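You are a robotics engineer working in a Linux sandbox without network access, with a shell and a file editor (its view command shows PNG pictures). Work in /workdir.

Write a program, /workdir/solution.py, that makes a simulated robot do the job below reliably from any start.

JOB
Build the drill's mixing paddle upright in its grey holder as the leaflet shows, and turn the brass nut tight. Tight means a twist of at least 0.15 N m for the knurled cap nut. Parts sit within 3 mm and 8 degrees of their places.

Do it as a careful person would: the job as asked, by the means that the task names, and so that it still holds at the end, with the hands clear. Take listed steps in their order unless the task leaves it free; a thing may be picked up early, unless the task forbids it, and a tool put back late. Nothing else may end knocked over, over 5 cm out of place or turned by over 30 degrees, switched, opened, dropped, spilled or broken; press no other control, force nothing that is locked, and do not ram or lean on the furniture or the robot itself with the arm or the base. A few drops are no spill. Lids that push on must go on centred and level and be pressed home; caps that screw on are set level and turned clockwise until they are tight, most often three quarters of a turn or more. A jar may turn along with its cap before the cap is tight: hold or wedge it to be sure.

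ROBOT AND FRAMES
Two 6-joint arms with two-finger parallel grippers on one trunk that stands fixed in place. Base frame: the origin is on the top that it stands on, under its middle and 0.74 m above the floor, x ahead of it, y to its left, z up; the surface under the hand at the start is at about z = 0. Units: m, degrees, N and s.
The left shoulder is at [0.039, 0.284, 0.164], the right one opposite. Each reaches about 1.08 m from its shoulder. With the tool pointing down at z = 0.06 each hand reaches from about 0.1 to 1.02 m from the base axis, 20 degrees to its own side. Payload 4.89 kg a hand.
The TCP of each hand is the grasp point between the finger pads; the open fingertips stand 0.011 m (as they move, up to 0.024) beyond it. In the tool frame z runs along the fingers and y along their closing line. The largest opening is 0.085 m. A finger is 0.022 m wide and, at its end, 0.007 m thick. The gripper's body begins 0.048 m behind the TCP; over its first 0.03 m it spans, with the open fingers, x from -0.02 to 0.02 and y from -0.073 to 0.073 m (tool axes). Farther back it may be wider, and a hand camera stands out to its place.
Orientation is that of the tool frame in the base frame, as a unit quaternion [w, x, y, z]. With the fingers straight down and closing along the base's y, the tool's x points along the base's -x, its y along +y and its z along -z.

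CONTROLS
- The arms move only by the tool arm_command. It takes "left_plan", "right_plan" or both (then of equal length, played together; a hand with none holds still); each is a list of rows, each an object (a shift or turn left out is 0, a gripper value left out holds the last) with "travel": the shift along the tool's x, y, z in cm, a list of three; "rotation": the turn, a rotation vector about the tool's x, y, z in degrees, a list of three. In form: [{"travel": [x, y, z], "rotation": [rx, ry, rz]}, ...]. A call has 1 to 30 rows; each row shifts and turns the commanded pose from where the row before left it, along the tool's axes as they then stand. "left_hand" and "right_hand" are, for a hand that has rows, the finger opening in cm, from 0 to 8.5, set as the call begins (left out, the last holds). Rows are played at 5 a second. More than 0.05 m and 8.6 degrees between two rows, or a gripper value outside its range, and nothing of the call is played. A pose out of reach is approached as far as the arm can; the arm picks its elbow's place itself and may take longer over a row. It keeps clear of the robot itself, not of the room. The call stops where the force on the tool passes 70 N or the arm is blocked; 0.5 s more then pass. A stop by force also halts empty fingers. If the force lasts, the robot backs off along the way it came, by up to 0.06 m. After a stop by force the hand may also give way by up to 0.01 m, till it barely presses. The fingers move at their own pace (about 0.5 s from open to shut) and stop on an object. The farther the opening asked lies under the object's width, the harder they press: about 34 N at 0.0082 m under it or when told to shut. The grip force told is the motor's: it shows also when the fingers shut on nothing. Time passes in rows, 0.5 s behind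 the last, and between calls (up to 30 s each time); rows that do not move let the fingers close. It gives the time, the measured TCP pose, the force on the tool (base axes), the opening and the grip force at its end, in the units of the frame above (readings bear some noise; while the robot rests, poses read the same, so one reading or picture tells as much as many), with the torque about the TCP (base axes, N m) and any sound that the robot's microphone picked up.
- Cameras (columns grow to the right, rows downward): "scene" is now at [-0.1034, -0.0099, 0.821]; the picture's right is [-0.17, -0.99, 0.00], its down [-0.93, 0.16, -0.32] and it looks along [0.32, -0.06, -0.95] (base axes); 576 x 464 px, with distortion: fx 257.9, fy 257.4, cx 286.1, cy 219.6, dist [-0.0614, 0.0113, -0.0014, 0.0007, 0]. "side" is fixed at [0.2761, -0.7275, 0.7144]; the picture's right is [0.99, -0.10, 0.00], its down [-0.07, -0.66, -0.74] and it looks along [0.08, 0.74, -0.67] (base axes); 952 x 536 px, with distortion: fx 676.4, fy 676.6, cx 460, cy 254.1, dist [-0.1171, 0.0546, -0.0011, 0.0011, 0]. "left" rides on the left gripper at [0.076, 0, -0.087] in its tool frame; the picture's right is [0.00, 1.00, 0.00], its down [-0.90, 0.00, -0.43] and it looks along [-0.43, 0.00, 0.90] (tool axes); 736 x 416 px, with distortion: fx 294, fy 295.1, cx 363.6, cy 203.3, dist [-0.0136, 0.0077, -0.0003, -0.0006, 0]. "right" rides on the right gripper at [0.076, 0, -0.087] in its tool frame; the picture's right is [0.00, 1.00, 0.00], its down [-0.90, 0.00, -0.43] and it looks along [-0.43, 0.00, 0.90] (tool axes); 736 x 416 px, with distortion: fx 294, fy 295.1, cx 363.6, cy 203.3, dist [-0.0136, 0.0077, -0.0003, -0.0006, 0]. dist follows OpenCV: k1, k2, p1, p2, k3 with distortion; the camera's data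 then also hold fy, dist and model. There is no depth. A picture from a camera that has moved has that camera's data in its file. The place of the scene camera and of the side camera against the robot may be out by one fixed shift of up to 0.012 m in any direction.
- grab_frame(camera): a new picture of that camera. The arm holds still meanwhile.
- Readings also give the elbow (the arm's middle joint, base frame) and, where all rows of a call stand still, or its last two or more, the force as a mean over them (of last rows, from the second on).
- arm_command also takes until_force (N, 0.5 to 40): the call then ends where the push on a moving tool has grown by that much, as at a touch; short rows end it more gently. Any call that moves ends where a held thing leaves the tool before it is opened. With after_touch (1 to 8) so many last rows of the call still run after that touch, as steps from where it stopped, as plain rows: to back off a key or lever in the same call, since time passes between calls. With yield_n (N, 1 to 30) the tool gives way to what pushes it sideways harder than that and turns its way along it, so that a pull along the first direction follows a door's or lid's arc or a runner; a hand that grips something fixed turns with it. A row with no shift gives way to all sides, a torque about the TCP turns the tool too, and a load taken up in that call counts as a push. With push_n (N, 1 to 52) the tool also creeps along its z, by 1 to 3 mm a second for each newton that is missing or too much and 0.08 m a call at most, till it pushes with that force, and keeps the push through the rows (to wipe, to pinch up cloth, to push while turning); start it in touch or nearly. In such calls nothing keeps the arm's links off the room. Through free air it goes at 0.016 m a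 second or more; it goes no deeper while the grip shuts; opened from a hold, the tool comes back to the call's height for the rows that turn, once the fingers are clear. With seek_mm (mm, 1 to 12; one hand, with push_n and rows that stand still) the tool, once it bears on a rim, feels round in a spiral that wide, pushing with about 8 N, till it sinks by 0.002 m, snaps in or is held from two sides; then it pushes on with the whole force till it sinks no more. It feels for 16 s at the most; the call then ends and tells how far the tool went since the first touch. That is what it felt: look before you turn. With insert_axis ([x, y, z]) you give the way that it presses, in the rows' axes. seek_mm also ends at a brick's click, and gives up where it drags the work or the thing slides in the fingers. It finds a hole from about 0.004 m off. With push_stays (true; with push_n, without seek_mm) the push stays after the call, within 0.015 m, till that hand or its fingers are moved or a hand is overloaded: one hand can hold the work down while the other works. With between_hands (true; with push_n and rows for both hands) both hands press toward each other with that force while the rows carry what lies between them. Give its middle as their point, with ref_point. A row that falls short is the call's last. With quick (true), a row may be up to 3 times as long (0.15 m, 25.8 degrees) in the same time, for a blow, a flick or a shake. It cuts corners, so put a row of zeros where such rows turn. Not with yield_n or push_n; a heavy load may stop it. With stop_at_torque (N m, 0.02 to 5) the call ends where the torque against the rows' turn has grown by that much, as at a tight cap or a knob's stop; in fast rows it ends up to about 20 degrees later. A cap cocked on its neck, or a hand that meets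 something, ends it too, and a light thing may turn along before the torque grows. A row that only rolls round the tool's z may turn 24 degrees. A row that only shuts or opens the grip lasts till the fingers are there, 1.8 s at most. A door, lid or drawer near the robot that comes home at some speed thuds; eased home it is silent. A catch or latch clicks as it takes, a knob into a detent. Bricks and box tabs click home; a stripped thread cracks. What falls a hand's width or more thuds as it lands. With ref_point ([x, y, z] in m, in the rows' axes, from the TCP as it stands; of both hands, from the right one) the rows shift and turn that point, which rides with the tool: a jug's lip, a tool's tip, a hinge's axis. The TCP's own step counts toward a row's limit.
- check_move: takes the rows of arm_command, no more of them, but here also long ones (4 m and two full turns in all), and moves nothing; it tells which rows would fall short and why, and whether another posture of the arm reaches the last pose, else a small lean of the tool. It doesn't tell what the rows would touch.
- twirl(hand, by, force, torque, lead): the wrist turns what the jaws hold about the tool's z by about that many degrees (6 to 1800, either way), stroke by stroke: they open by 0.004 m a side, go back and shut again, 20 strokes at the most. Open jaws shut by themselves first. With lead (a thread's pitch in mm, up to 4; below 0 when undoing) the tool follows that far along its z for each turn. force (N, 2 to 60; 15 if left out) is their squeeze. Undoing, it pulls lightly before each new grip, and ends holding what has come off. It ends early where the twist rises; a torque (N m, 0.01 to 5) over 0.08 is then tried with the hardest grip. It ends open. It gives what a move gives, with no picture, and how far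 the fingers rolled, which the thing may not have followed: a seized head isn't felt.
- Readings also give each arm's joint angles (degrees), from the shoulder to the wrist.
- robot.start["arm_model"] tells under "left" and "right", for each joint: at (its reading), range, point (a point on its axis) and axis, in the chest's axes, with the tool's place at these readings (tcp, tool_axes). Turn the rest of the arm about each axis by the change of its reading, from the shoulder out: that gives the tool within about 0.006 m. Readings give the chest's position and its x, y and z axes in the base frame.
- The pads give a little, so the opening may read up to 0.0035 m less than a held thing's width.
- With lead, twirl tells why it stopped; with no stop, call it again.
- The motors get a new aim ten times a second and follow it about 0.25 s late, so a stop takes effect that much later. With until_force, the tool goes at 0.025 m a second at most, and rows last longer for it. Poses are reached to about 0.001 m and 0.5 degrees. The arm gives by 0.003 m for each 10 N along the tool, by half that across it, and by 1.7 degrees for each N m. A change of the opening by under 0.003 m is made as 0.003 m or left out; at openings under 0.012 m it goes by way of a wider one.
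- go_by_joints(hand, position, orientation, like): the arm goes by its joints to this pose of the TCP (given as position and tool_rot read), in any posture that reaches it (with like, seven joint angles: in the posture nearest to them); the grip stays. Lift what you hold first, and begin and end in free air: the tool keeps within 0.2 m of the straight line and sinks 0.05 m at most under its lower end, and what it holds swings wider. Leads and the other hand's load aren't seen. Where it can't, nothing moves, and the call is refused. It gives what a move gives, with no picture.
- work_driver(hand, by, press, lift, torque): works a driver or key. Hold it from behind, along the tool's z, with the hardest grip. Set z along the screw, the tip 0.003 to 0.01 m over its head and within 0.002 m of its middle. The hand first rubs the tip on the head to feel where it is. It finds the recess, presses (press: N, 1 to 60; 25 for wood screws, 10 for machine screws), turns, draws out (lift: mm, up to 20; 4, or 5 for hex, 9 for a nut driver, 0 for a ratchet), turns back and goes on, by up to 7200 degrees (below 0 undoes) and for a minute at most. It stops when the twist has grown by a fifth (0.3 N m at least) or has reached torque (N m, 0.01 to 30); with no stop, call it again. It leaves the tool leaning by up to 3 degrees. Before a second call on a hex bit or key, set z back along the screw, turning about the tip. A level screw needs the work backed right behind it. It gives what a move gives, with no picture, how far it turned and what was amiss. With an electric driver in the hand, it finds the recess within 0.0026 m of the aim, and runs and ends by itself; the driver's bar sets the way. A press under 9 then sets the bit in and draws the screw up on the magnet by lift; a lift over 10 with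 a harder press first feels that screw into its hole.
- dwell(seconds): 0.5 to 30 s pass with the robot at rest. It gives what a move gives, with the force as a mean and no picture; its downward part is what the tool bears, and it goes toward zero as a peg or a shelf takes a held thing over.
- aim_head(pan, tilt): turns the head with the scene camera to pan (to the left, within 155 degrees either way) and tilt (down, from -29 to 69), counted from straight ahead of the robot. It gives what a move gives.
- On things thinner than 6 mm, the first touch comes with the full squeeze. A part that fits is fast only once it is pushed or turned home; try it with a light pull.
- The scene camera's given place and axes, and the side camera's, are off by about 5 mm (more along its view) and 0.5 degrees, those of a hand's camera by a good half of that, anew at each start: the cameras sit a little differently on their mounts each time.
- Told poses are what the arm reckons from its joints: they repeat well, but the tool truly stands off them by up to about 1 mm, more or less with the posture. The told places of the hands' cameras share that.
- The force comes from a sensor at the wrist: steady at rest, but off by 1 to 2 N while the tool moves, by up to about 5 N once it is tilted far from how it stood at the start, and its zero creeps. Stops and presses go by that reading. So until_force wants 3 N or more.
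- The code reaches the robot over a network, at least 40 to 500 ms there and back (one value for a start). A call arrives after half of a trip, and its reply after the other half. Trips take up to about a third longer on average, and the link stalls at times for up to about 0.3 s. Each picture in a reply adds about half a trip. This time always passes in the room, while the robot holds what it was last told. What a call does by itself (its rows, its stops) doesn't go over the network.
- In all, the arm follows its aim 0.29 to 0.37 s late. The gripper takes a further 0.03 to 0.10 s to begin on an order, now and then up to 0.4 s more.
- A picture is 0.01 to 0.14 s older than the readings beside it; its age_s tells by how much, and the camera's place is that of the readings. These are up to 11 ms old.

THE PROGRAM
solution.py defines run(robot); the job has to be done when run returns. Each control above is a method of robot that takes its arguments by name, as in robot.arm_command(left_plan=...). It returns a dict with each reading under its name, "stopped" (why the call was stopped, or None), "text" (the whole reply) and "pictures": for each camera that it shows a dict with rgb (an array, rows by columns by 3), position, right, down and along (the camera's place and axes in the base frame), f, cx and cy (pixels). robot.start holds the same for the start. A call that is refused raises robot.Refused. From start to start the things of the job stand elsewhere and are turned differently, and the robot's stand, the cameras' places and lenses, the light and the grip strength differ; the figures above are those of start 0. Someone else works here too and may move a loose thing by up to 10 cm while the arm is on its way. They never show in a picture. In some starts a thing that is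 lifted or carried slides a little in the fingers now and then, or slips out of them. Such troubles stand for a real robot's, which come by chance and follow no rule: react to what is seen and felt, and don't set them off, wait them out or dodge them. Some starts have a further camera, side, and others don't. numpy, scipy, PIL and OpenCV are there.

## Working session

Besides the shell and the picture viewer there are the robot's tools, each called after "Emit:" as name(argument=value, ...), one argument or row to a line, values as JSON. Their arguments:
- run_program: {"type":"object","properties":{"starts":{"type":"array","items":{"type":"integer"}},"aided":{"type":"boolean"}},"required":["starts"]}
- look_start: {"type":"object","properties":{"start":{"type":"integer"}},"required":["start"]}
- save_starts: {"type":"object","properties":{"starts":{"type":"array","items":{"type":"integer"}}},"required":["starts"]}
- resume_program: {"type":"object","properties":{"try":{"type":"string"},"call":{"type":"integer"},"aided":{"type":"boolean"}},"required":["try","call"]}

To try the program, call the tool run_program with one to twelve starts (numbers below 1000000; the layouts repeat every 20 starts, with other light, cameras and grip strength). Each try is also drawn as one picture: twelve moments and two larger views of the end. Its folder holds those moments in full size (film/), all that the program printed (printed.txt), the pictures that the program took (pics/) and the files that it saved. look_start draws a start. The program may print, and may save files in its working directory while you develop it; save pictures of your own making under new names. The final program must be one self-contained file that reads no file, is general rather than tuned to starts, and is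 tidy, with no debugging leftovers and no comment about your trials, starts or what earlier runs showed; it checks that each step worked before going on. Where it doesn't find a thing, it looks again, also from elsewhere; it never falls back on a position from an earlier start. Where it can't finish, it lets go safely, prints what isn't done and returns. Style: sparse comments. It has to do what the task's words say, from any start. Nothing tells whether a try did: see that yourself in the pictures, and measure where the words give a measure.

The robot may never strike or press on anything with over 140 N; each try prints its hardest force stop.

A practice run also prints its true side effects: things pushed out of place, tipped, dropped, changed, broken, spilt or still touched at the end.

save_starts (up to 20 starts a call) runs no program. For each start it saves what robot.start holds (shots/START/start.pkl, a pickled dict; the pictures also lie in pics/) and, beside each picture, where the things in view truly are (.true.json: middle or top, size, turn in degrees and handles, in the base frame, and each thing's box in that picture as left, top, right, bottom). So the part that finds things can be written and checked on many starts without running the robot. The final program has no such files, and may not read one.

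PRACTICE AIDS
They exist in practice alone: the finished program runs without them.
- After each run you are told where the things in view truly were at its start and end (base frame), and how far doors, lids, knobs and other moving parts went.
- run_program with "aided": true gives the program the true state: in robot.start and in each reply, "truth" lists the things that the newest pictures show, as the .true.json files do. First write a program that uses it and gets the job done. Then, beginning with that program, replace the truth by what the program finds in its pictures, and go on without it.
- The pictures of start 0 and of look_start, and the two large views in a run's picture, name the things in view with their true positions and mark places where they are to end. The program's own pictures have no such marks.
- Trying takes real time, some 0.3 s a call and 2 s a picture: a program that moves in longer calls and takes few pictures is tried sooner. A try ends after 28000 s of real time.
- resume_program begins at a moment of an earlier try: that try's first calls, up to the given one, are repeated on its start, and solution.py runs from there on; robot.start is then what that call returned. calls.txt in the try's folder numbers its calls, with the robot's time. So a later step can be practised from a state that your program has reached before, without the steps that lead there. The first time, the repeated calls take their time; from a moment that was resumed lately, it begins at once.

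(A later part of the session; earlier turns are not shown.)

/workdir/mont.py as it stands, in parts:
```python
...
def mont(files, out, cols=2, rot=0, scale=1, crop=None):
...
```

Emit:
resume_program(
  try="008_start0",
  call=167,
  aided=true,
)

```text
start 0: the program ran to its end; ended at 455 s after 18 calls; force stops 0; side effects: none; picture: runs/009_start0/film.png
truly, at the start (base frame, m): paddle holder middle [0.207, -0.211, 0.019], turned -161.0 degrees; paddle shaft middle [0.225, -0.03, 0.114], turned -90.0 degrees; splash guard middle [0.22, 0.171, 0.019], turned -151.0 degrees; long spacer middle [0.23, 0.045, 0.031], turned -90.0 degrees; six-blade turbine middle [0.084, 0.16, 0.02], turned -172.0 degrees; short spacer middle [0.129, 0.015, 0.018], turned -177.0 degrees; three-blade propeller middle [0.14, 0.065, 0.02], turned 8.0 degrees; knurled cap nut middle [0.153, -0.056, 0.017], turned 76.0 degrees; paddle leaflet middle [0.445, 0.029, 0.133], turned -90.0 degrees
truly, at the end (base frame, m): paddle holder middle [0.207, -0.211, 0.019], turned -161.0 degrees; splash guard middle [0.207, -0.211, 0.084], turned -161.0 degrees; long spacer middle [0.207, -0.211, 0.118], turned -101.0 degrees; six-blade turbine middle [0.207, -0.211, 0.152], turned -170.0 degrees; short spacer middle [0.207, -0.211, 0.174], turned 173.0 degrees; three-blade propeller middle [0.21, -0.213, 0.196], turned -47.0 degrees; knurled cap nut middle [0.207, -0.211, 0.218], turned 70.0 degrees; paddle parts board middle [0.17, 0.075, 0.02], turned -90.0 degrees; paddle leaflet middle [0.445, 0.029, 0.133], turned -90.0 degrees
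irl t 358.4 [ 0.2076 -0.2105  0.2352] err [-0.3  0.5 -4.8] [-1.1 -0.1 -0.1] F [0.5, 0.1, 0.0] M [-0.04, 0.09, 0.01] op 0.0384 0.0 ['fingers rolled: 720.0', 'strokes: 6']
{'name': 'knurled cap nut', 'centre': [0.207, -0.211, 0.22], 'size': [0.026, 0.026, 0.018], 'yaw': 77.0, 'tilt': 0, 'foot_top_z': [0.211, 0.229]} {'name': 'paddle holder', 'centre': [0.207, -0.211, 0.019], 'size': [0.1, 0.08, 0.037], 'yaw': -161.0, 'tilt': 0, 'foot_top_z': [0.0, 0.037]}
twirl t 411.9 [ 0.2071 -0.2098  0.2329] err [-0.8  1.2 -7.1] [-1.1 -0.2 -0. ] F [0.3, -0.3, -0.2] M [0.01, 0.05, 0.0] op 0.0384 0.0 ['fingers rolled: 720.0', 'strokes: 6']
{'name': 'knurled cap nut', 'centre': [0.207, -0.211, 0.218], 'size': [0.026, 0.026, 0.018], 'yaw': 78.0, 'tilt': 0, 'foot_top_z': [0.209, 0.227]} {'name': 'paddle holder', 'centre': [0.207, -0.211, 0.019], 'size': [0.1, 0.08, 0.037], 'yaw': -161.0, 'tilt': 0, 'foot_top_z': [0.0, 0.037]}
twirl t 425.5 [ 0.2071 -0.2101  0.233 ] err [-0.8  0.9 -7. ] [ -1.   -0.3 -15.2] F [0.1, 0.4, -0.6] M [-0.07, 0.05, 0.01] op 0.0388 0.0 ['fingers rolled: 9.0', 'strokes: 2', 'stopped: the twist at the wrist rose to the torque asked for']
{'name': 'knurled cap nut', 'centre': [0.207, -0.211, 0.218], 'size': [0.026, 0.026, 0.018], 'yaw': 70.0, 'tilt': 0, 'foot_top_z': [0.209, 0.227]} {'name': 'paddle holder', 'centre': [0.207, -0.211, 0.019], 'size': [0.1, 0.08, 0.037], 'yaw': -161.0, 'tilt': 0, 'foot_top_z': [0.0, 0.037]}
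twirl t 440.1 [ 0.2068 -0.2102  0.233 ] err [-1.1  0.8 -7. ] [ -0.7  -0.2 -37.6] F [0.3, 0.6, 0.0] M [-0.1, 0.05, 0.0] op 0.0396 0.0 ['fingers rolled: 18.0', 'strokes: 2', 'stopped: the twist at the wrist rose to the torque asked for']
{'name': 'knurled cap nut', 'centre': [0.207, -0.211, 0.218], 'size': [0.026, 0.026, 0.018], 'yaw': 70.0, 'tilt': 0, 'foot_top_z': [0.209, 0.227]} {'name': 'paddle holder', 'centre': [0.207, -0.211, 0.019], 'size': [0.1, 0.08, 0.037], 'yaw': -161.0, 'tilt': 0, 'foot_top_z': [0.0, 0.037]}
twirl t 453.7 [ 0.2066 -0.2101  0.2332] err [-1.3  0.9 -6.8] [ -0.4  -0.3 -42.7] F [-0.3, 0.5, -0.6] M [-0.09, -0.03, 0.01] op 0.0388 0.1 ['fingers rolled: 1.0', 'strokes: 2', 'stopped: the twist at the wrist rose to the torque asked for']
{'name': 'knurled cap nut', 'centre': [0.207, -0.211, 0.218], 'size': [0.026, 0.026, 0.018], 'yaw': 70.0, 'tilt': 0, 'foot_top_z': [0.209, 0.227]} {'name': 'paddle holder', 'centre': [0.207, -0.211, 0.019], 'size': [0.1, 0.08, 0.037], 'yaw': -161.0, 'tilt': 0, 'foot_top_z': [0.0, 0.037]}
```

```bash
cd /workdir; cut -c1-620 $(ls -d runs/* | tail -1)/printed.txt
```

```text
twirl t 304.9 [ 0.208  -0.2107  0.2378] err [ 0.1  0.3 -2.2] [-0.8 -0.2  0.2] F [0.7, 0.1, -0.4] M [-0.04, 0.09, -0.01] op 0.0384 0.0 ['fingers rolled: 720.0', 'strokes: 6']
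{'name': 'knurled cap nut', 'centre': [0.207, -0.211, 0.222], 'size': [0.026, 0.026, 0.018], 'yaw': 78.0, 'tilt': 0, 'foot_top_z': [0.213, 0.231]} {'name': 'paddle holder', 'centre': [0.207, -0.211, 0.019], 'size': [0.1, 0.08, 0.037], 'yaw': -161.0, 'tilt': 0, 'foot_top_z': [0.0, 0.037]}
twirl t 358.4 [ 0.2076 -0.2105  0.2352] err [-0.3  0.5 -4.8] [-1.1 -0.1 -0.1] F [0.5, 0.1, 0.0] M [-0.04, 0.09, 0.01] op 0.0384 0.0 ['fingers rolled: 720.0', 'strokes: 6']
{'name': 'knurled cap nut', 'centre': [0.207, -0.211, 0.22], 'size': [0.026, 0.026, 0.018], 'yaw': 77.0, 'tilt': 0, 'foot_top_z': [0.211, 0.229]} {'name': 'paddle holder', 'centre': [0.207, -0.211, 0.019], 'size': [0.1, 0.08, 0.037], 'yaw': -161.0, 'tilt': 0, 'foot_top_z': [0.0, 0.037]}
twirl t 411.9 [ 0.2071 -0.2098  0.2329] err [-0.8  1.2 -7.1] [-1.1 -0.2 -0. ] F [0.3, -0.3, -0.2] M [0.01, 0.05, 0.0] op 0.0384 0.0 ['fingers rolled: 720.0', 'strokes: 6']
{'name': 'knurled cap nut', 'centre': [0.207, -0.211, 0.218], 'size': [0.026, 0.026, 0.018], 'yaw': 78.0, 'tilt': 0, 'foot_top_z': [0.209, 0.227]} {'name': 'paddle holder', 'centre': [0.207, -0.211, 0.019], 'size': [0.1, 0.08, 0.037], 'yaw': -161.0, 'tilt': 0, 'foot_top_z': [0.0, 0.037]}
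twirl t 425.5 [ 0.2071 -0.2101  0.233 ] err [-0.8  0.9 -7. ] [ -1.   -0.3 -15.2] F [0.1, 0.4, -0.6] M [-0.07, 0.05, 0.01] op 0.0388 0.0 ['fingers rolled: 9.0', 'strokes: 2', 'stopped: the twist at the wrist rose to the torque asked for']
{'name': 'knurled cap nut', 'centre': [0.207, -0.211, 0.218], 'size': [0.026, 0.026, 0.018], 'yaw': 70.0, 'tilt': 0, 'foot_top_z': [0.209, 0.227]} {'name': 'paddle holder', 'centre': [0.207, -0.211, 0.019], 'size': [0.1, 0.08, 0.037], 'yaw': -161.0, 'tilt': 0, 'foot_top_z': [0.0, 0.037]}
twirl t 440.1 [ 0.2068 -0.2102  0.233 ] err [-1.1  0.8 -7. ] [ -0.7  -0.2 -37.6] F [0.3, 0.6, 0.0] M [-0.1, 0.05, 0.0] op 0.0396 0.0 ['fingers rolled: 18.0', 'strokes: 2', 'stopped: the twist at the wrist rose to the torque asked for']
{'name': 'knurled cap nut', 'centre': [0.207, -0.211, 0.218], 'size': [0.026, 0.026, 0.018], 'yaw': 70.0, 'tilt': 0, 'foot_top_z': [0.209, 0.227]} {'name': 'paddle holder', 'centre': [0.207, -0.211, 0.019], 'size': [0.1, 0.08, 0.037], 'yaw': -161.0, 'tilt': 0, 'foot_top_z': [0.0, 0.037]}
twirl t 453.7 [ 0.2066 -0.2101  0.2332] err [-1.3  0.9 -6.8] [ -0.4  -0.3 -42.7] F [-0.3, 0.5, -0.6] M [-0.09, -0.03, 0.01] op 0.0388 0.1 ['fingers rolled: 1.0', 'strokes: 2', 'stopped: the twist at the wrist rose to the torque asked for']
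{'name': 'knurled cap nut', 'centre': [0.207, -0.211, 0.218], 'size': [0.026, 0.026, 0.018], 'yaw': 70.0, 'tilt': 0, 'foot_top_z': [0.209, 0.227]} {'name': 'paddle holder', 'centre': [0.207, -0.211, 0.019], 'size': [0.1, 0.08, 0.037], 'yaw': -161.0, 'tilt': 0, 'foot_top_z': [0.0, 0.037]}
```

```bash
cd /workdir && ls && cat base_x.py && cat kin_x.py && cat vt.py && cat mont.py
```

```text
base_x.py
kin_x.py
mont.py
pics
runs
shots
solution.py
start0
v
vt.py
import numpy as np, pickle, time
from scipy.spatial.transform import Rotation as Rot
from PIL import Image
np.set_printoptions(suppress=True, linewidth=200)
DOWN = np.array([[-1., 0, 0], [0, 1, 0], [0, 0, -1]])
def Rz(d): return Rot.from_euler('z', d, degrees=True).as_matrix()
def Ry(d): return Rot.from_euler('y', d, degrees=True).as_matrix()
def Rx(d): return Rot.from_euler('x', d, degrees=True).as_matrix()
def qmat(q): return Rot.from_quat([q[1], q[2], q[3], q[0]]).as_matrix()
A = np.array
class X:
    def __init__(s, robot):
        s.robot = robot; s.r = robot.start if 'left_position' in robot.start else robot.dwell(seconds=0.5); s.T = {}
        s.cmd = {h: s.pose(h) for h in ('left', 'right')}
        s.note(s.r)
    def note(s, r):
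        for t in r.get('truth') or []: s.T[t['name']] = t
    def pose(s, h='right'): return np.array(s.r[h + '_position']), qmat(s.r[h + '_tool_rot'])
    def rows(s, p0, R0, p, R, step=0.045, turn=8):
        rv = Rot.from_matrix(R0.T @ R).as_rotvec(degrees=True)
        n = max(1, int(np.ceil(max(np.linalg.norm(p - p0) / step, np.linalg.norm(rv) / turn))))
        out = []; Rc = R0
        for i in range(n):
            out.append({'travel': [float(v) for v in Rc.T @ (p - p0) / n * 100], 'rotation': [float(v) for v in rv / n]})
            Rc = Rc @ Rot.from_rotvec(rv / n, degrees=True).as_matrix()
        return out
    def show(s, tag, h='right'):
        q, Q = s.pose(h); p, R = s.cmd[h]
        extra = [l for l in s.r['text'].split('\n') if not l.startswith(('t:', 'left_', 'right_', 'chest', 'head', 'right joints', 'left joints'))]
        print(tag, 't', s.r['t'], q.round(4), 'err', ((q - p) * 1000).round(1), Rot.from_matrix(Q @ R.T).as_rotvec(degrees=True).round(1), 'F', s.r[h + '_wrist_force'], 'M', s.r[h + '_moment'], 'op', s.r[h + '_opening'], s.r[h + '_gripper_force'], extra)
    def path(s, poses, h='right', hand=None, step=0.045, turn=8, still=0, **kw):
        p0, R0 = s.cmd[h]; rows = []
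        for p, R in poses:
            R = R0 if R is None else R
            rows += s.rows(p0, R0, np.array(p, float), R, step, turn); p0, R0 = np.array(p, float), R
        rows += [{'travel': [0, 0, 0]}] * still
        s.cmd[h] = (p0, R0)
        for i in range(0, len(rows), 30):
            a = {h + '_plan': rows[i:i + 30]}
            if hand is not None: a[h + '_hand'] = hand
            s.r = s.robot.arm_command(**a, **kw)
            if s.r['stopped']: break
        s.show('go', h)
        if s.r['stopped'] or 'push_n' in kw or 'yield_n' in kw: s.cmd[h] = s.pose(h)
        return s.r
    def go(s, p, R=None, **kw): return s.path([(p, R)], **kw)
    def by(s, d, **kw): return s.go(s.cmd['right'][0] + A(d), **kw)
    def grip(s, cm, n=2): return s.go(s.cmd['right'][0], hand=cm, still=n)
    def fine(s, p, R, n=3):
        for i in range(n):
            q, Q = s.pose(); c, C = s.cmd['right']
            e = A(p) - q; E = R @ Q.T
            print('   fine', (e * 1000).round(1), Rot.from_matrix(E).as_rotvec(degrees=True).round(2))
            if i < n - 1: s.go(c + e, E @ C)
    def pic(s, cam='right'):
        r = s.robot.grab_frame(camera=cam); s.note(r)
        return r['pictures'][cam]
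    def park(s, to=-140):
        p, R = s.pose('left'); b = np.array([0.06, 0.42, 0]); q1 = s.r['left_joint angles'][0]
        a = [([p[0], p[1], 0.34], R)]
        for q in np.linspace(q1, to, 16):
            a.append((b + Rz(-q) @ np.array([0.36, -0.134, 0.34]), Rz(-q) @ DOWN))
        s.path(a, 'left')
    def chk(s, poses, h='right'):
        p0, R0 = s.cmd[h]; rows = []
        for p, R in poses:
            rows += s.rows(p0, R0, np.array(p), R, 10, 1000); p0, R0 = np.array(p), R
        try: return s.robot.check_move(**{h + '_plan': rows})['text']
        except s.robot.Refused as e: return 'refused ' + str(e)
from base_x import *
BASE = np.array([0.06, -0.42, 0.164])
def arm(p, R):
    z = R[:, 2]; w = p - 0.242 * z; d = w - BASE
    q1 = np.arctan2(d[1], d[0]) - np.arcsin(0.134 / np.hypot(d[0], d[1]))
    u = np.array([np.cos(q1), np.sin(q1), 0]); n = np.array([-u[1], u[0], 0])
    a = np.cross(n, z); a /= np.linalg.norm(a)
    w2 = w + 0.1 * a; w1 = w2 - 0.127 * n
    r, h = (w1 - BASE) @ u, (w1 - BASE)[2]; L = np.hypot(r, h)
    bend = np.arccos((L * L - .425 ** 2 - .392 ** 2) / (2 * .425 * .392))
    lift = np.arctan2(h, r) + np.arctan2(.392 * np.sin(bend), .425 + .392 * np.cos(bend))
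    e = BASE + .425 * (np.cos(lift) * u + [0, 0, np.sin(lift)]) + 0.007 * n
    q5 = np.arccos(z @ n)
    q6 = np.arctan2(R[:, 1] @ a * -1, R[:, 0] @ a)
    q4 = np.arctan2(-a[2], -a @ u)
    return dict(q=np.degrees([q1, np.pi / 2 - lift, bend, q4 + np.pi / 2 - lift + bend, q5, q6]), w=w, w2=w2, w1=w1, e=e, n=n, a=a, u=u)
if __name__ == '__main__':
    print(arm(np.array([0.5118, -0.2296, 0.3512]), DOWN))
    print(arm(np.array([0.225, -0.04, 0.2]), Rz(90) @ Ry(-50) @ DOWN)['q'], [18.3, -28.6, 0.0, 151.9, 143.5, 43.7, -63.0])
    print(arm(np.array([0.36, 0.03, 0.27]), Ry(-20) @ DOWN)['q'], [48.5, 1.3, 0.0, 105.6, 120.2, 104.3, 46.9])
import numpy as np, json, cv2, glob
from PIL import Image
def load(f):
    d=json.load(open(f.replace('.png','.json')))
    d={k:(np.array(v,float) if isinstance(v,list) else v) for k,v in d.items()}
    d['rgb']=np.array(Image.open(f).convert('RGB')); return d
def proj(c,P):
    d=np.asarray(P,float)-c['position']; z=d@c['along']; x=d@c['right']/z; y=d@c['down']/z
    k1,k2,p1,p2,k3=c['dist']; r=x*x+y*y; s=1+k1*r+k2*r*r+k3*r**3
    return np.stack([c['f']*(x*s+2*p1*x*y+p2*(r+2*x*x))+c['cx'],c['fy']*(y*s+p1*(r+2*y*y)+2*p2*x*y)+c['cy']],-1)
def rect(c,o,u,v,half,res,grid=0.005,gain=1.0):
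    hu,hv=half if isinstance(half,tuple) else (half,half)
    a=np.arange(-hu,hu+res/2,res); b=np.arange(-hv,hv+res/2,res); A,B=np.meshgrid(a,b)
    P=np.array(o)+A[...,None]*np.array(u)+B[...,None]*np.array(v)
    uv=proj(c,P).astype(np.float32)
    im=cv2.remap(c['rgb'],uv[...,0],uv[...,1],cv2.INTER_CUBIC)
    im=np.clip((im/255.)**0.7*255*gain,0,255).astype(np.uint8)
    if grid:
        for g in np.arange(-(hu//grid)*grid,hu,grid):
            for h in np.arange(-(hv//grid)*grid,hv,grid):
                i,j=int(round((h+hv)/res)),int(round((g+hu)/res))
                im[max(i-1,0):i+1,max(j-1,0):j+1]=(0,255,0) if abs(g)>1e-6 and abs(h)>1e-6 else (255,0,255)
    return im
def tile(ims,cols,out):
    h=max(i.shape[0] for i in ims);w=max(i.shape[1] for i in ims)
    W=np.zeros((h*((len(ims)+cols-1)//cols),w*cols,3),np.uint8)
    for j,i in enumerate(ims):
        if i.ndim==2: i=np.dstack([i]*3)
        W[h*(j//cols):h*(j//cols)+i.shape[0],w*(j%cols):w*(j%cols)+i.shape[1]]=i
    Image.fromarray(W).save(out)
import sys
from PIL import Image
def mont(files, out, cols=2, rot=0, scale=1, crop=None):
    ims=[Image.open(f).convert('RGB') for f in files]
    if crop: ims=[i.crop(crop) for i in ims]
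    if rot: ims=[i.rotate(rot,expand=True) for i in ims]
    ims=[i.resize((int(i.width*scale),int(i.height*scale)),Image.LANCZOS) for i in ims]
    w=max(i.width for i in ims);h=max(i.height for i in ims)
    W=Image.new('RGB',(w*cols,h*((len(ims)+cols-1)//cols)))
    for j,i in enumerate(ims): W.paste(i,(w*(j%cols),h*(j//cols)))
    W.save(out)
```

```bash
cd /workdir && ls runs runs/* | head -100; cat shots/0/pics/000_right.json; echo; cat shots/0/pics/000_scene.true.json | head -150
```

```text
runs:
002_start0
003_start0
004_start0
005_start0
006_start0
007_start0
008_start0
009_start0

runs/002_start0:
calls.txt
film
film.png
pics
printed.txt
solution.py

runs/003_start0:
calls.txt
film
film.png
pics
printed.txt
solution.py

runs/004_start0:
calls.txt
film
film.png
pics
printed.txt
solution.py

runs/005_start0:
calls.txt
film
film.png
pics
printed.txt
solution.py

runs/006_start0:
calls.txt
film
film.png
pics
printed.txt
solution.py

runs/007_start0:
calls.txt
film
film.png
pics
printed.txt
solution.py

runs/008_start0:
calls.txt
film
film.png
pics
printed.txt
solution.py

runs/009_start0:
calls.txt
film
film.png
pics
printed.txt
solution.py
{"position": [0.4355, -0.2299, 0.4376], "right": [-0.0005, 1.0, 0.0007], "down": [0.9025, 0.0001, 0.4305], "along": [0.4305, 0.0009, -0.9025], "f": 294.0, "cx": 363.6, "cy": 203.3, "fy": 295.1, "dist": [-0.0136, 0.0077, -0.0003, -0.0006, 0], "model": "radial", "age_s": 0.041}
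{"time_s": 0.0, "things": [{"name": "paddle holder", "centre": [0.207, -0.211, 0.019], "size": [0.1, 0.08, 0.037], "yaw": -161.0, "tilt": 0, "foot_top_z": [0.0, 0.037], "box": [310, 179, 348, 218]}, {"name": "paddle shaft", "centre": [0.225, -0.03, 0.114], "size": [0.022, 0.022, 0.213], "yaw": -90.0, "tilt": 0, "foot_top_z": [0.008, 0.221], "box": [270, 172, 278, 202]}, {"name": "splash guard", "centre": [0.22, 0.171, 0.019], "size": [0.1, 0.1, 0.022], "yaw": -151.0, "tilt": 0, "foot_top_z": [0.008, 0.03], "box": [201, 200, 231, 228]}, {"name": "long spacer", "centre": [0.23, 0.045, 0.031], "size": [0.018, 0.018, 0.045], "yaw": -90.0, "tilt": 0, "foot_top_z": [0.008, 0.053], "box": [249, 198, 255, 207]}, {"name": "six-blade turbine", "centre": [0.084, 0.16, 0.02], "size": [0.054, 0.048, 0.024], "yaw": -172.0, "tilt": 0, "foot_top_z": [0.008, 0.032], "box": [214, 245, 232, 262]}, {"name": "short spacer", "centre": [0.129, 0.015, 0.018], "size": [0.018, 0.018, 0.02], "yaw": -177.0, "tilt": 0, "foot_top_z": [0.008, 0.028], "box": [263, 228, 269, 235]}, {"name": "three-blade propeller", "centre": [0.14, 0.065, 0.02], "size": [0.039, 0.044, 0.024], "yaw": 8.0, "tilt": 0, "foot_top_z": [0.008, 0.032], "box": [245, 225, 257, 237]}, {"name": "knurled cap nut", "centre": [0.153, -0.056, 0.017], "size": [0.026, 0.026, 0.018], "yaw": 76.0, "tilt": 0, "foot_top_z": [0.008, 0.026], "box": [282, 217, 290, 225]}, {"name": "paddle leaflet", "centre": [0.445, 0.029, 0.133], "size": [0.42, 0.193, 0.265], "yaw": -90.0, "tilt": 0, "foot_top_z": [0.0, 0.265], "box": [159, 73, 311, 184]}]}
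```

```bash
cd /workdir && for r in 005 006 007 008 009; do echo == $r; sed -n '/^def run/,$p' runs/${r}_start0/solution.py; ls runs/${r}_start0/pics | grep png | tr '\n' ' '; done; ls v
```

```text
== 005
def run(robot):
    x = X(robot)
    for pan, tilt in ((0, 10), (60, 20), (120, 30), (-70, 20)):
        try:
            r = robot.aim_head(pan=pan, tilt=tilt); x.pic('scene')
        except robot.Refused as e: print(e)
    p, R = x.pose('left')
    for z in (0.34, 0.37, 0.39, 0.41):
        x.go('left', [p[0], p[1], z], R, until_force=5)
        if x.r['stopped']: break
    print(x.r['text'])
000_left.png 000_right.png 000_scene.png 000_side.png 002_scene.png 004_scene.png 006_scene.png 008_scene.png == 006
def run(robot):
    x = X(robot)
    x.park()
    p, R = x.pose('right')
    x.path([([p[0], p[1], 0.34], DOWN), ([0.3, p[1], 0.34], DOWN), ([0.225, -0.03, 0.3], DOWN)], hand=4.0)
    x.pic('scene'); print(x.T)
    for P in ([0.079, 0.264, 0.038], [0.109, 0.276, 0.038], [0.041, 0.177, 0.038], [0.193, 0.331, 0.04], [0.061, 0.275, 0.04]):
        for yaw in (0, 60, 120, 180):
            R = Rz(yaw) @ DOWN
            print(P, yaw, x.chk([([0.22, 0.2, 0.33], Rz(yaw / 2) @ DOWN), ([0.2, 0.2, 0.25], R), ([P[0], P[1], P[2] + 0.06], R), (P, R)]))
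    S = A(x.T['paddle shaft']['centre']); H = A(x.T['paddle holder']['centre']); hy = (x.T['paddle holder']['yaw'] + 90 + 30) % 60 - 30
    x.go([S[0], S[1], 0.19]); x.fine([S[0], S[1], 0.19], DOWN, 5); x.pic()
    x.grip(0); x.pic()
    x.by([0, 0, 0.05], step=0.01); x.pic()
    R = Rz(hy) @ DOWN
    x.go([H[0], H[1], 0.24], R); x.pic()
    x.go([H[0], H[1], 0.223], R); x.fine([H[0], H[1], 0.223], R, 4); x.pic(); x.pic('side')
    x.by([0, 0, -0.04], step=0.003, until_force=4); x.pic(); x.pic('side'); print(x.T['paddle shaft'])
    x.go(x.cmd['right'][0], still=2, push_n=10, seek_mm=4); x.pic(); print(x.T['paddle shaft'])
    x.grip(4.0); x.by([0, 0, 0.06]); x.pic(); x.pic('side'); print(x.T['paddle shaft'], x.T['paddle holder'])
000_left.png 000_right.png 000_scene.png 000_side.png 006_scene.png 034_right.png 037_right.png 039_right.png 042_right.png 048_right.png 049_side.png 051_right.png 053_side.png 056_right.png 059_right.png 060_side.png == 007
def run(robot):
    x = X(robot)
    x.by([0, 0, 0.05]); x.cmd['right'] = x.pose()
    x.pic('scene'); x.pic()
    H = A(x.T['paddle holder']['centre']); hy = x.T['paddle holder']['yaw']
    for name, depth, seat, sym in (('splash guard', .014, .095, 0), ('long spacer', .015, .140, 0), ('six-blade turbine', .009, .164, 60), ('short spacer', .013, .184, 0), ('three-blade propeller', .009, .208, 120), ('knurled cap nut', .016, .226, 0)):
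        t = x.T[name]; P = A(t['centre']); top = t['foot_top_z'][1]; off = 0.0235 - depth
        y0 = 90 if name != 'knurled cap nut' else 0
        R = Rz(y0) @ DOWN
        x.path([([H[0], H[1], .29], None), ([P[0], P[1], .29], R), ([P[0], P[1], top + .06], R)], hand=3.6 if 'nut' not in name else 4.2); x.pic()
        x.go([P[0], P[1], top + off]); x.grip(0); x.pic()
        R2 = Rz(y0 + ((hy - t['yaw'] + sym / 2) % sym - sym / 2 if sym else 0)) @ DOWN
        h = t['size'][2]
        x.by([0, 0, .03], step=.01)
        x.path([([P[0], P[1], .3], None), ([H[0], H[1], .3], R2), ([H[0], H[1], .218 + h + off + .004], R2)]); x.pic(); x.pic('side')
        if 'nut' in name: break
        goal = max(seat + off - .003, .173)
        x.go([H[0], H[1], goal], step=.004, until_force=4); x.pic(); x.pic('side'); print(x.T[name], x.T['paddle shaft'])
        x.grip(3.4); x.pic(); x.pic('side'); print(x.T[name], x.T['paddle shaft'])
    x.by([0, 0, -.02], step=.002, until_force=3); x.pic(); x.pic('side'); print(x.T[name], x.T['paddle shaft'])
061_side.png 064_scene.png 065_right.png 068_right.png 071_right.png 075_right.png 076_side.png 080_right.png 081_side.png 083_right.png 084_side.png 087_right.png 090_right.png 094_right.png 095_side.png 098_right.png 099_side.png 101_right.png 102_side.png 105_right.png 108_right.png 112_right.png 113_side.png 115_right.png 116_side.png 118_right.png 119_side.png 122_right.png 126_right.png 129_right.png 130_side.png 133_right.png 134_side.png 136_right.png 137_side.png 139_right.png 143_right.png 146_right.png 147_side.png 150_right.png 151_side.png 153_right.png 154_side.png 156_right.png 160_right.png 163_right.png 164_side.png 166_right.png 168_side.png == 008
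def run(robot):
    x = X(robot)
    x.by([0, 0, 0.1]); x.cmd['right'] = x.pose()
    x.pic('scene'); x.pic()
    H = A(x.T['paddle holder']['centre']); hy = x.T['paddle holder']['yaw']
    for name, depth, seat, sym in (('six-blade turbine', .009, .164, 60), ('short spacer', .013, .184, 0), ('three-blade propeller', .009, .208, 120), ('knurled cap nut', .016, .226, 0)):
        y0 = 90 if name != 'knurled cap nut' else 0
        if 'nut' in name:
            P = A(x.T[name]['centre']); R = Rz(135) @ Ry(25) @ DOWN; print(R[:, 2])
            c = A([P[0], P[1], .010]) + A([0, 0, .0235 * np.cos(.436) + .011 * np.sin(.436)]) ; c[:2] -= R[:2, 2] * .012
            x.path([([H[0], H[1], .29], None), ([P[0], P[1], .29], R), (c + [0, 0, .05], R)], hand=4.2); x.pic(); x.pic('side')
            x.go(c); x.grip(0); x.pic(); x.pic('side'); x.by([0, 0, .06], step=.02); x.by([0, .15, 0]); print(x.T[name])
            x.by([0, 0, -.062], step=.005, until_force=3); x.grip(4.2); x.by([0, 0, .06]); x.pic(); print(x.T[name])
        for k in range(3):
            t = x.T[name]; P = A(t['centre']); top = t['foot_top_z'][1]; off = 0.0235 - depth
            if 'prop' in name: P = P - .0033 * A([np.cos(np.radians(t['yaw'])), np.sin(np.radians(t['yaw'])), 0])
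            R = Rz(y0) @ DOWN
            c = x.cmd['right'][0]
            x.path([([c[0], c[1], .29], None), ([P[0], P[1], .29], R), ([P[0], P[1], top + .06], R)], hand=3.6 if 'nut' not in name else 4.2); x.pic()
            if x.T[name]['centre'] == t['centre']: break
        x.go([P[0], P[1], top + off]); x.fine([P[0], P[1], top + off], R, 2); x.grip(0); x.pic(); print(x.T[name])
        R2 = Rz(y0 + ((hy - t['yaw'] + sym / 2) % sym - sym / 2 if sym else 0)) @ DOWN
        h = t['size'][2]
        x.by([0, 0, .03], step=.01)
        x.path([([P[0], P[1], .3], None), ([H[0], H[1], .3], R2), ([H[0], H[1], .218 + h + off + .004], R2)]); x.fine([H[0], H[1], .218 + h + off + .004], R2, 2); x.pic(); x.pic('side')
        if 'nut' in name: break
        goal = max(seat + off - .003, .173)
        x.go([H[0], H[1], goal], step=.004, until_force=4); x.pic(); x.pic('side'); print(x.T[name], x.T['paddle shaft'])
        x.grip(3.4); x.pic(); x.pic('side'); print(x.T[name], x.T['paddle shaft'])
    x.by([0, 0, -.02], step=.002, until_force=3); x.pic(); x.pic('side'); print(x.T[name], x.T['paddle shaft'])
103_side.png 105_scene.png 106_right.png 108_right.png 111_right.png 115_right.png 120_right.png 121_side.png 124_right.png 125_side.png 127_right.png 128_side.png 130_right.png 135_right.png 140_right.png 141_side.png 143_right.png 144_side.png 147_right.png 148_side.png 150_right.png 155_right.png 159_right.png 160_side.png 163_right.png 164_side.png 166_right.png 167_side.png 169_right.png 170_side.png 174_right.png 175_side.png 182_right.png 184_right.png 189_right.png 193_right.png 194_side.png 196_right.png 197_side.png == 009
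def run(robot):
    x = X(robot)
    for i in range(8):
        x.r = robot.twirl(hand='right', by=720, force=15, torque=0.25, lead=0.8); x.show('twirl')
        x.pic('side'); x.pic(); print(x.T['knurled cap nut'], x.T['paddle holder'])
        if 'twist' in x.r['text'] and i > 4: break
200_side.png 203_side.png 204_right.png 207_side.png 208_right.png 211_side.png 212_right.png 214_side.png 215_right.png 218_side.png 219_right.png 221_side.png 222_right.png a.png
b.png
c.png
scenes0.png
scenes1.png
scenes2.png
scenes3.png
```

View /workdir/start0/pics/000_scene.png

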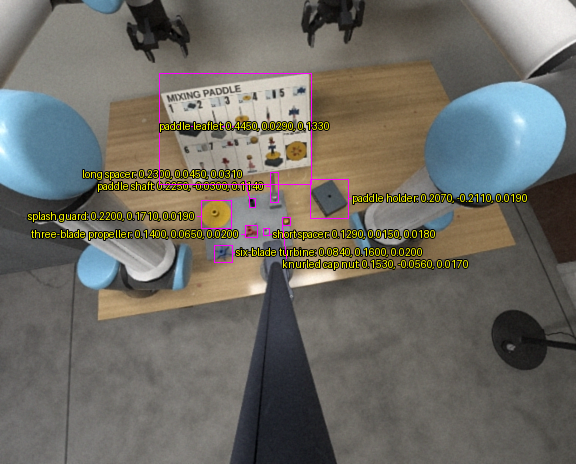

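View /workdir/start0/pics/000_side.png

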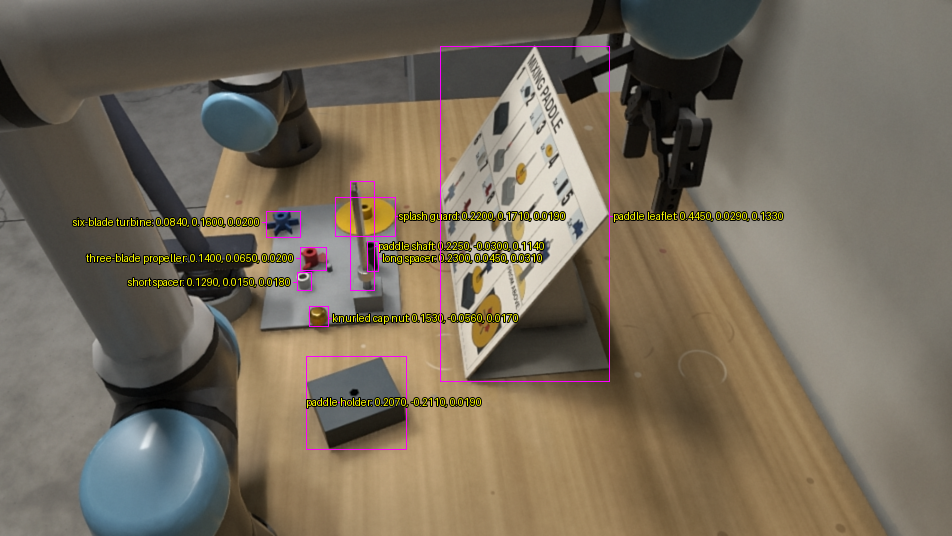

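```bash
cd /workdir && python -c "
from mont import mont
mont(['runs/007_start0/pics/%03d_right.png'%i for i in (65,68,71,75,87,90)],'v/a.png',2)
mont(['runs/008_start0/pics/%03d_right.png'%i for i in (111,115,120,135,140,155,159,184)],'v/b.png',2)
mont(['runs/006_start0/pics/%03d_right.png'%i for i in (34,37,39,42,48,59)],'v/c.png',2)
"
```

```text
(no output)
```

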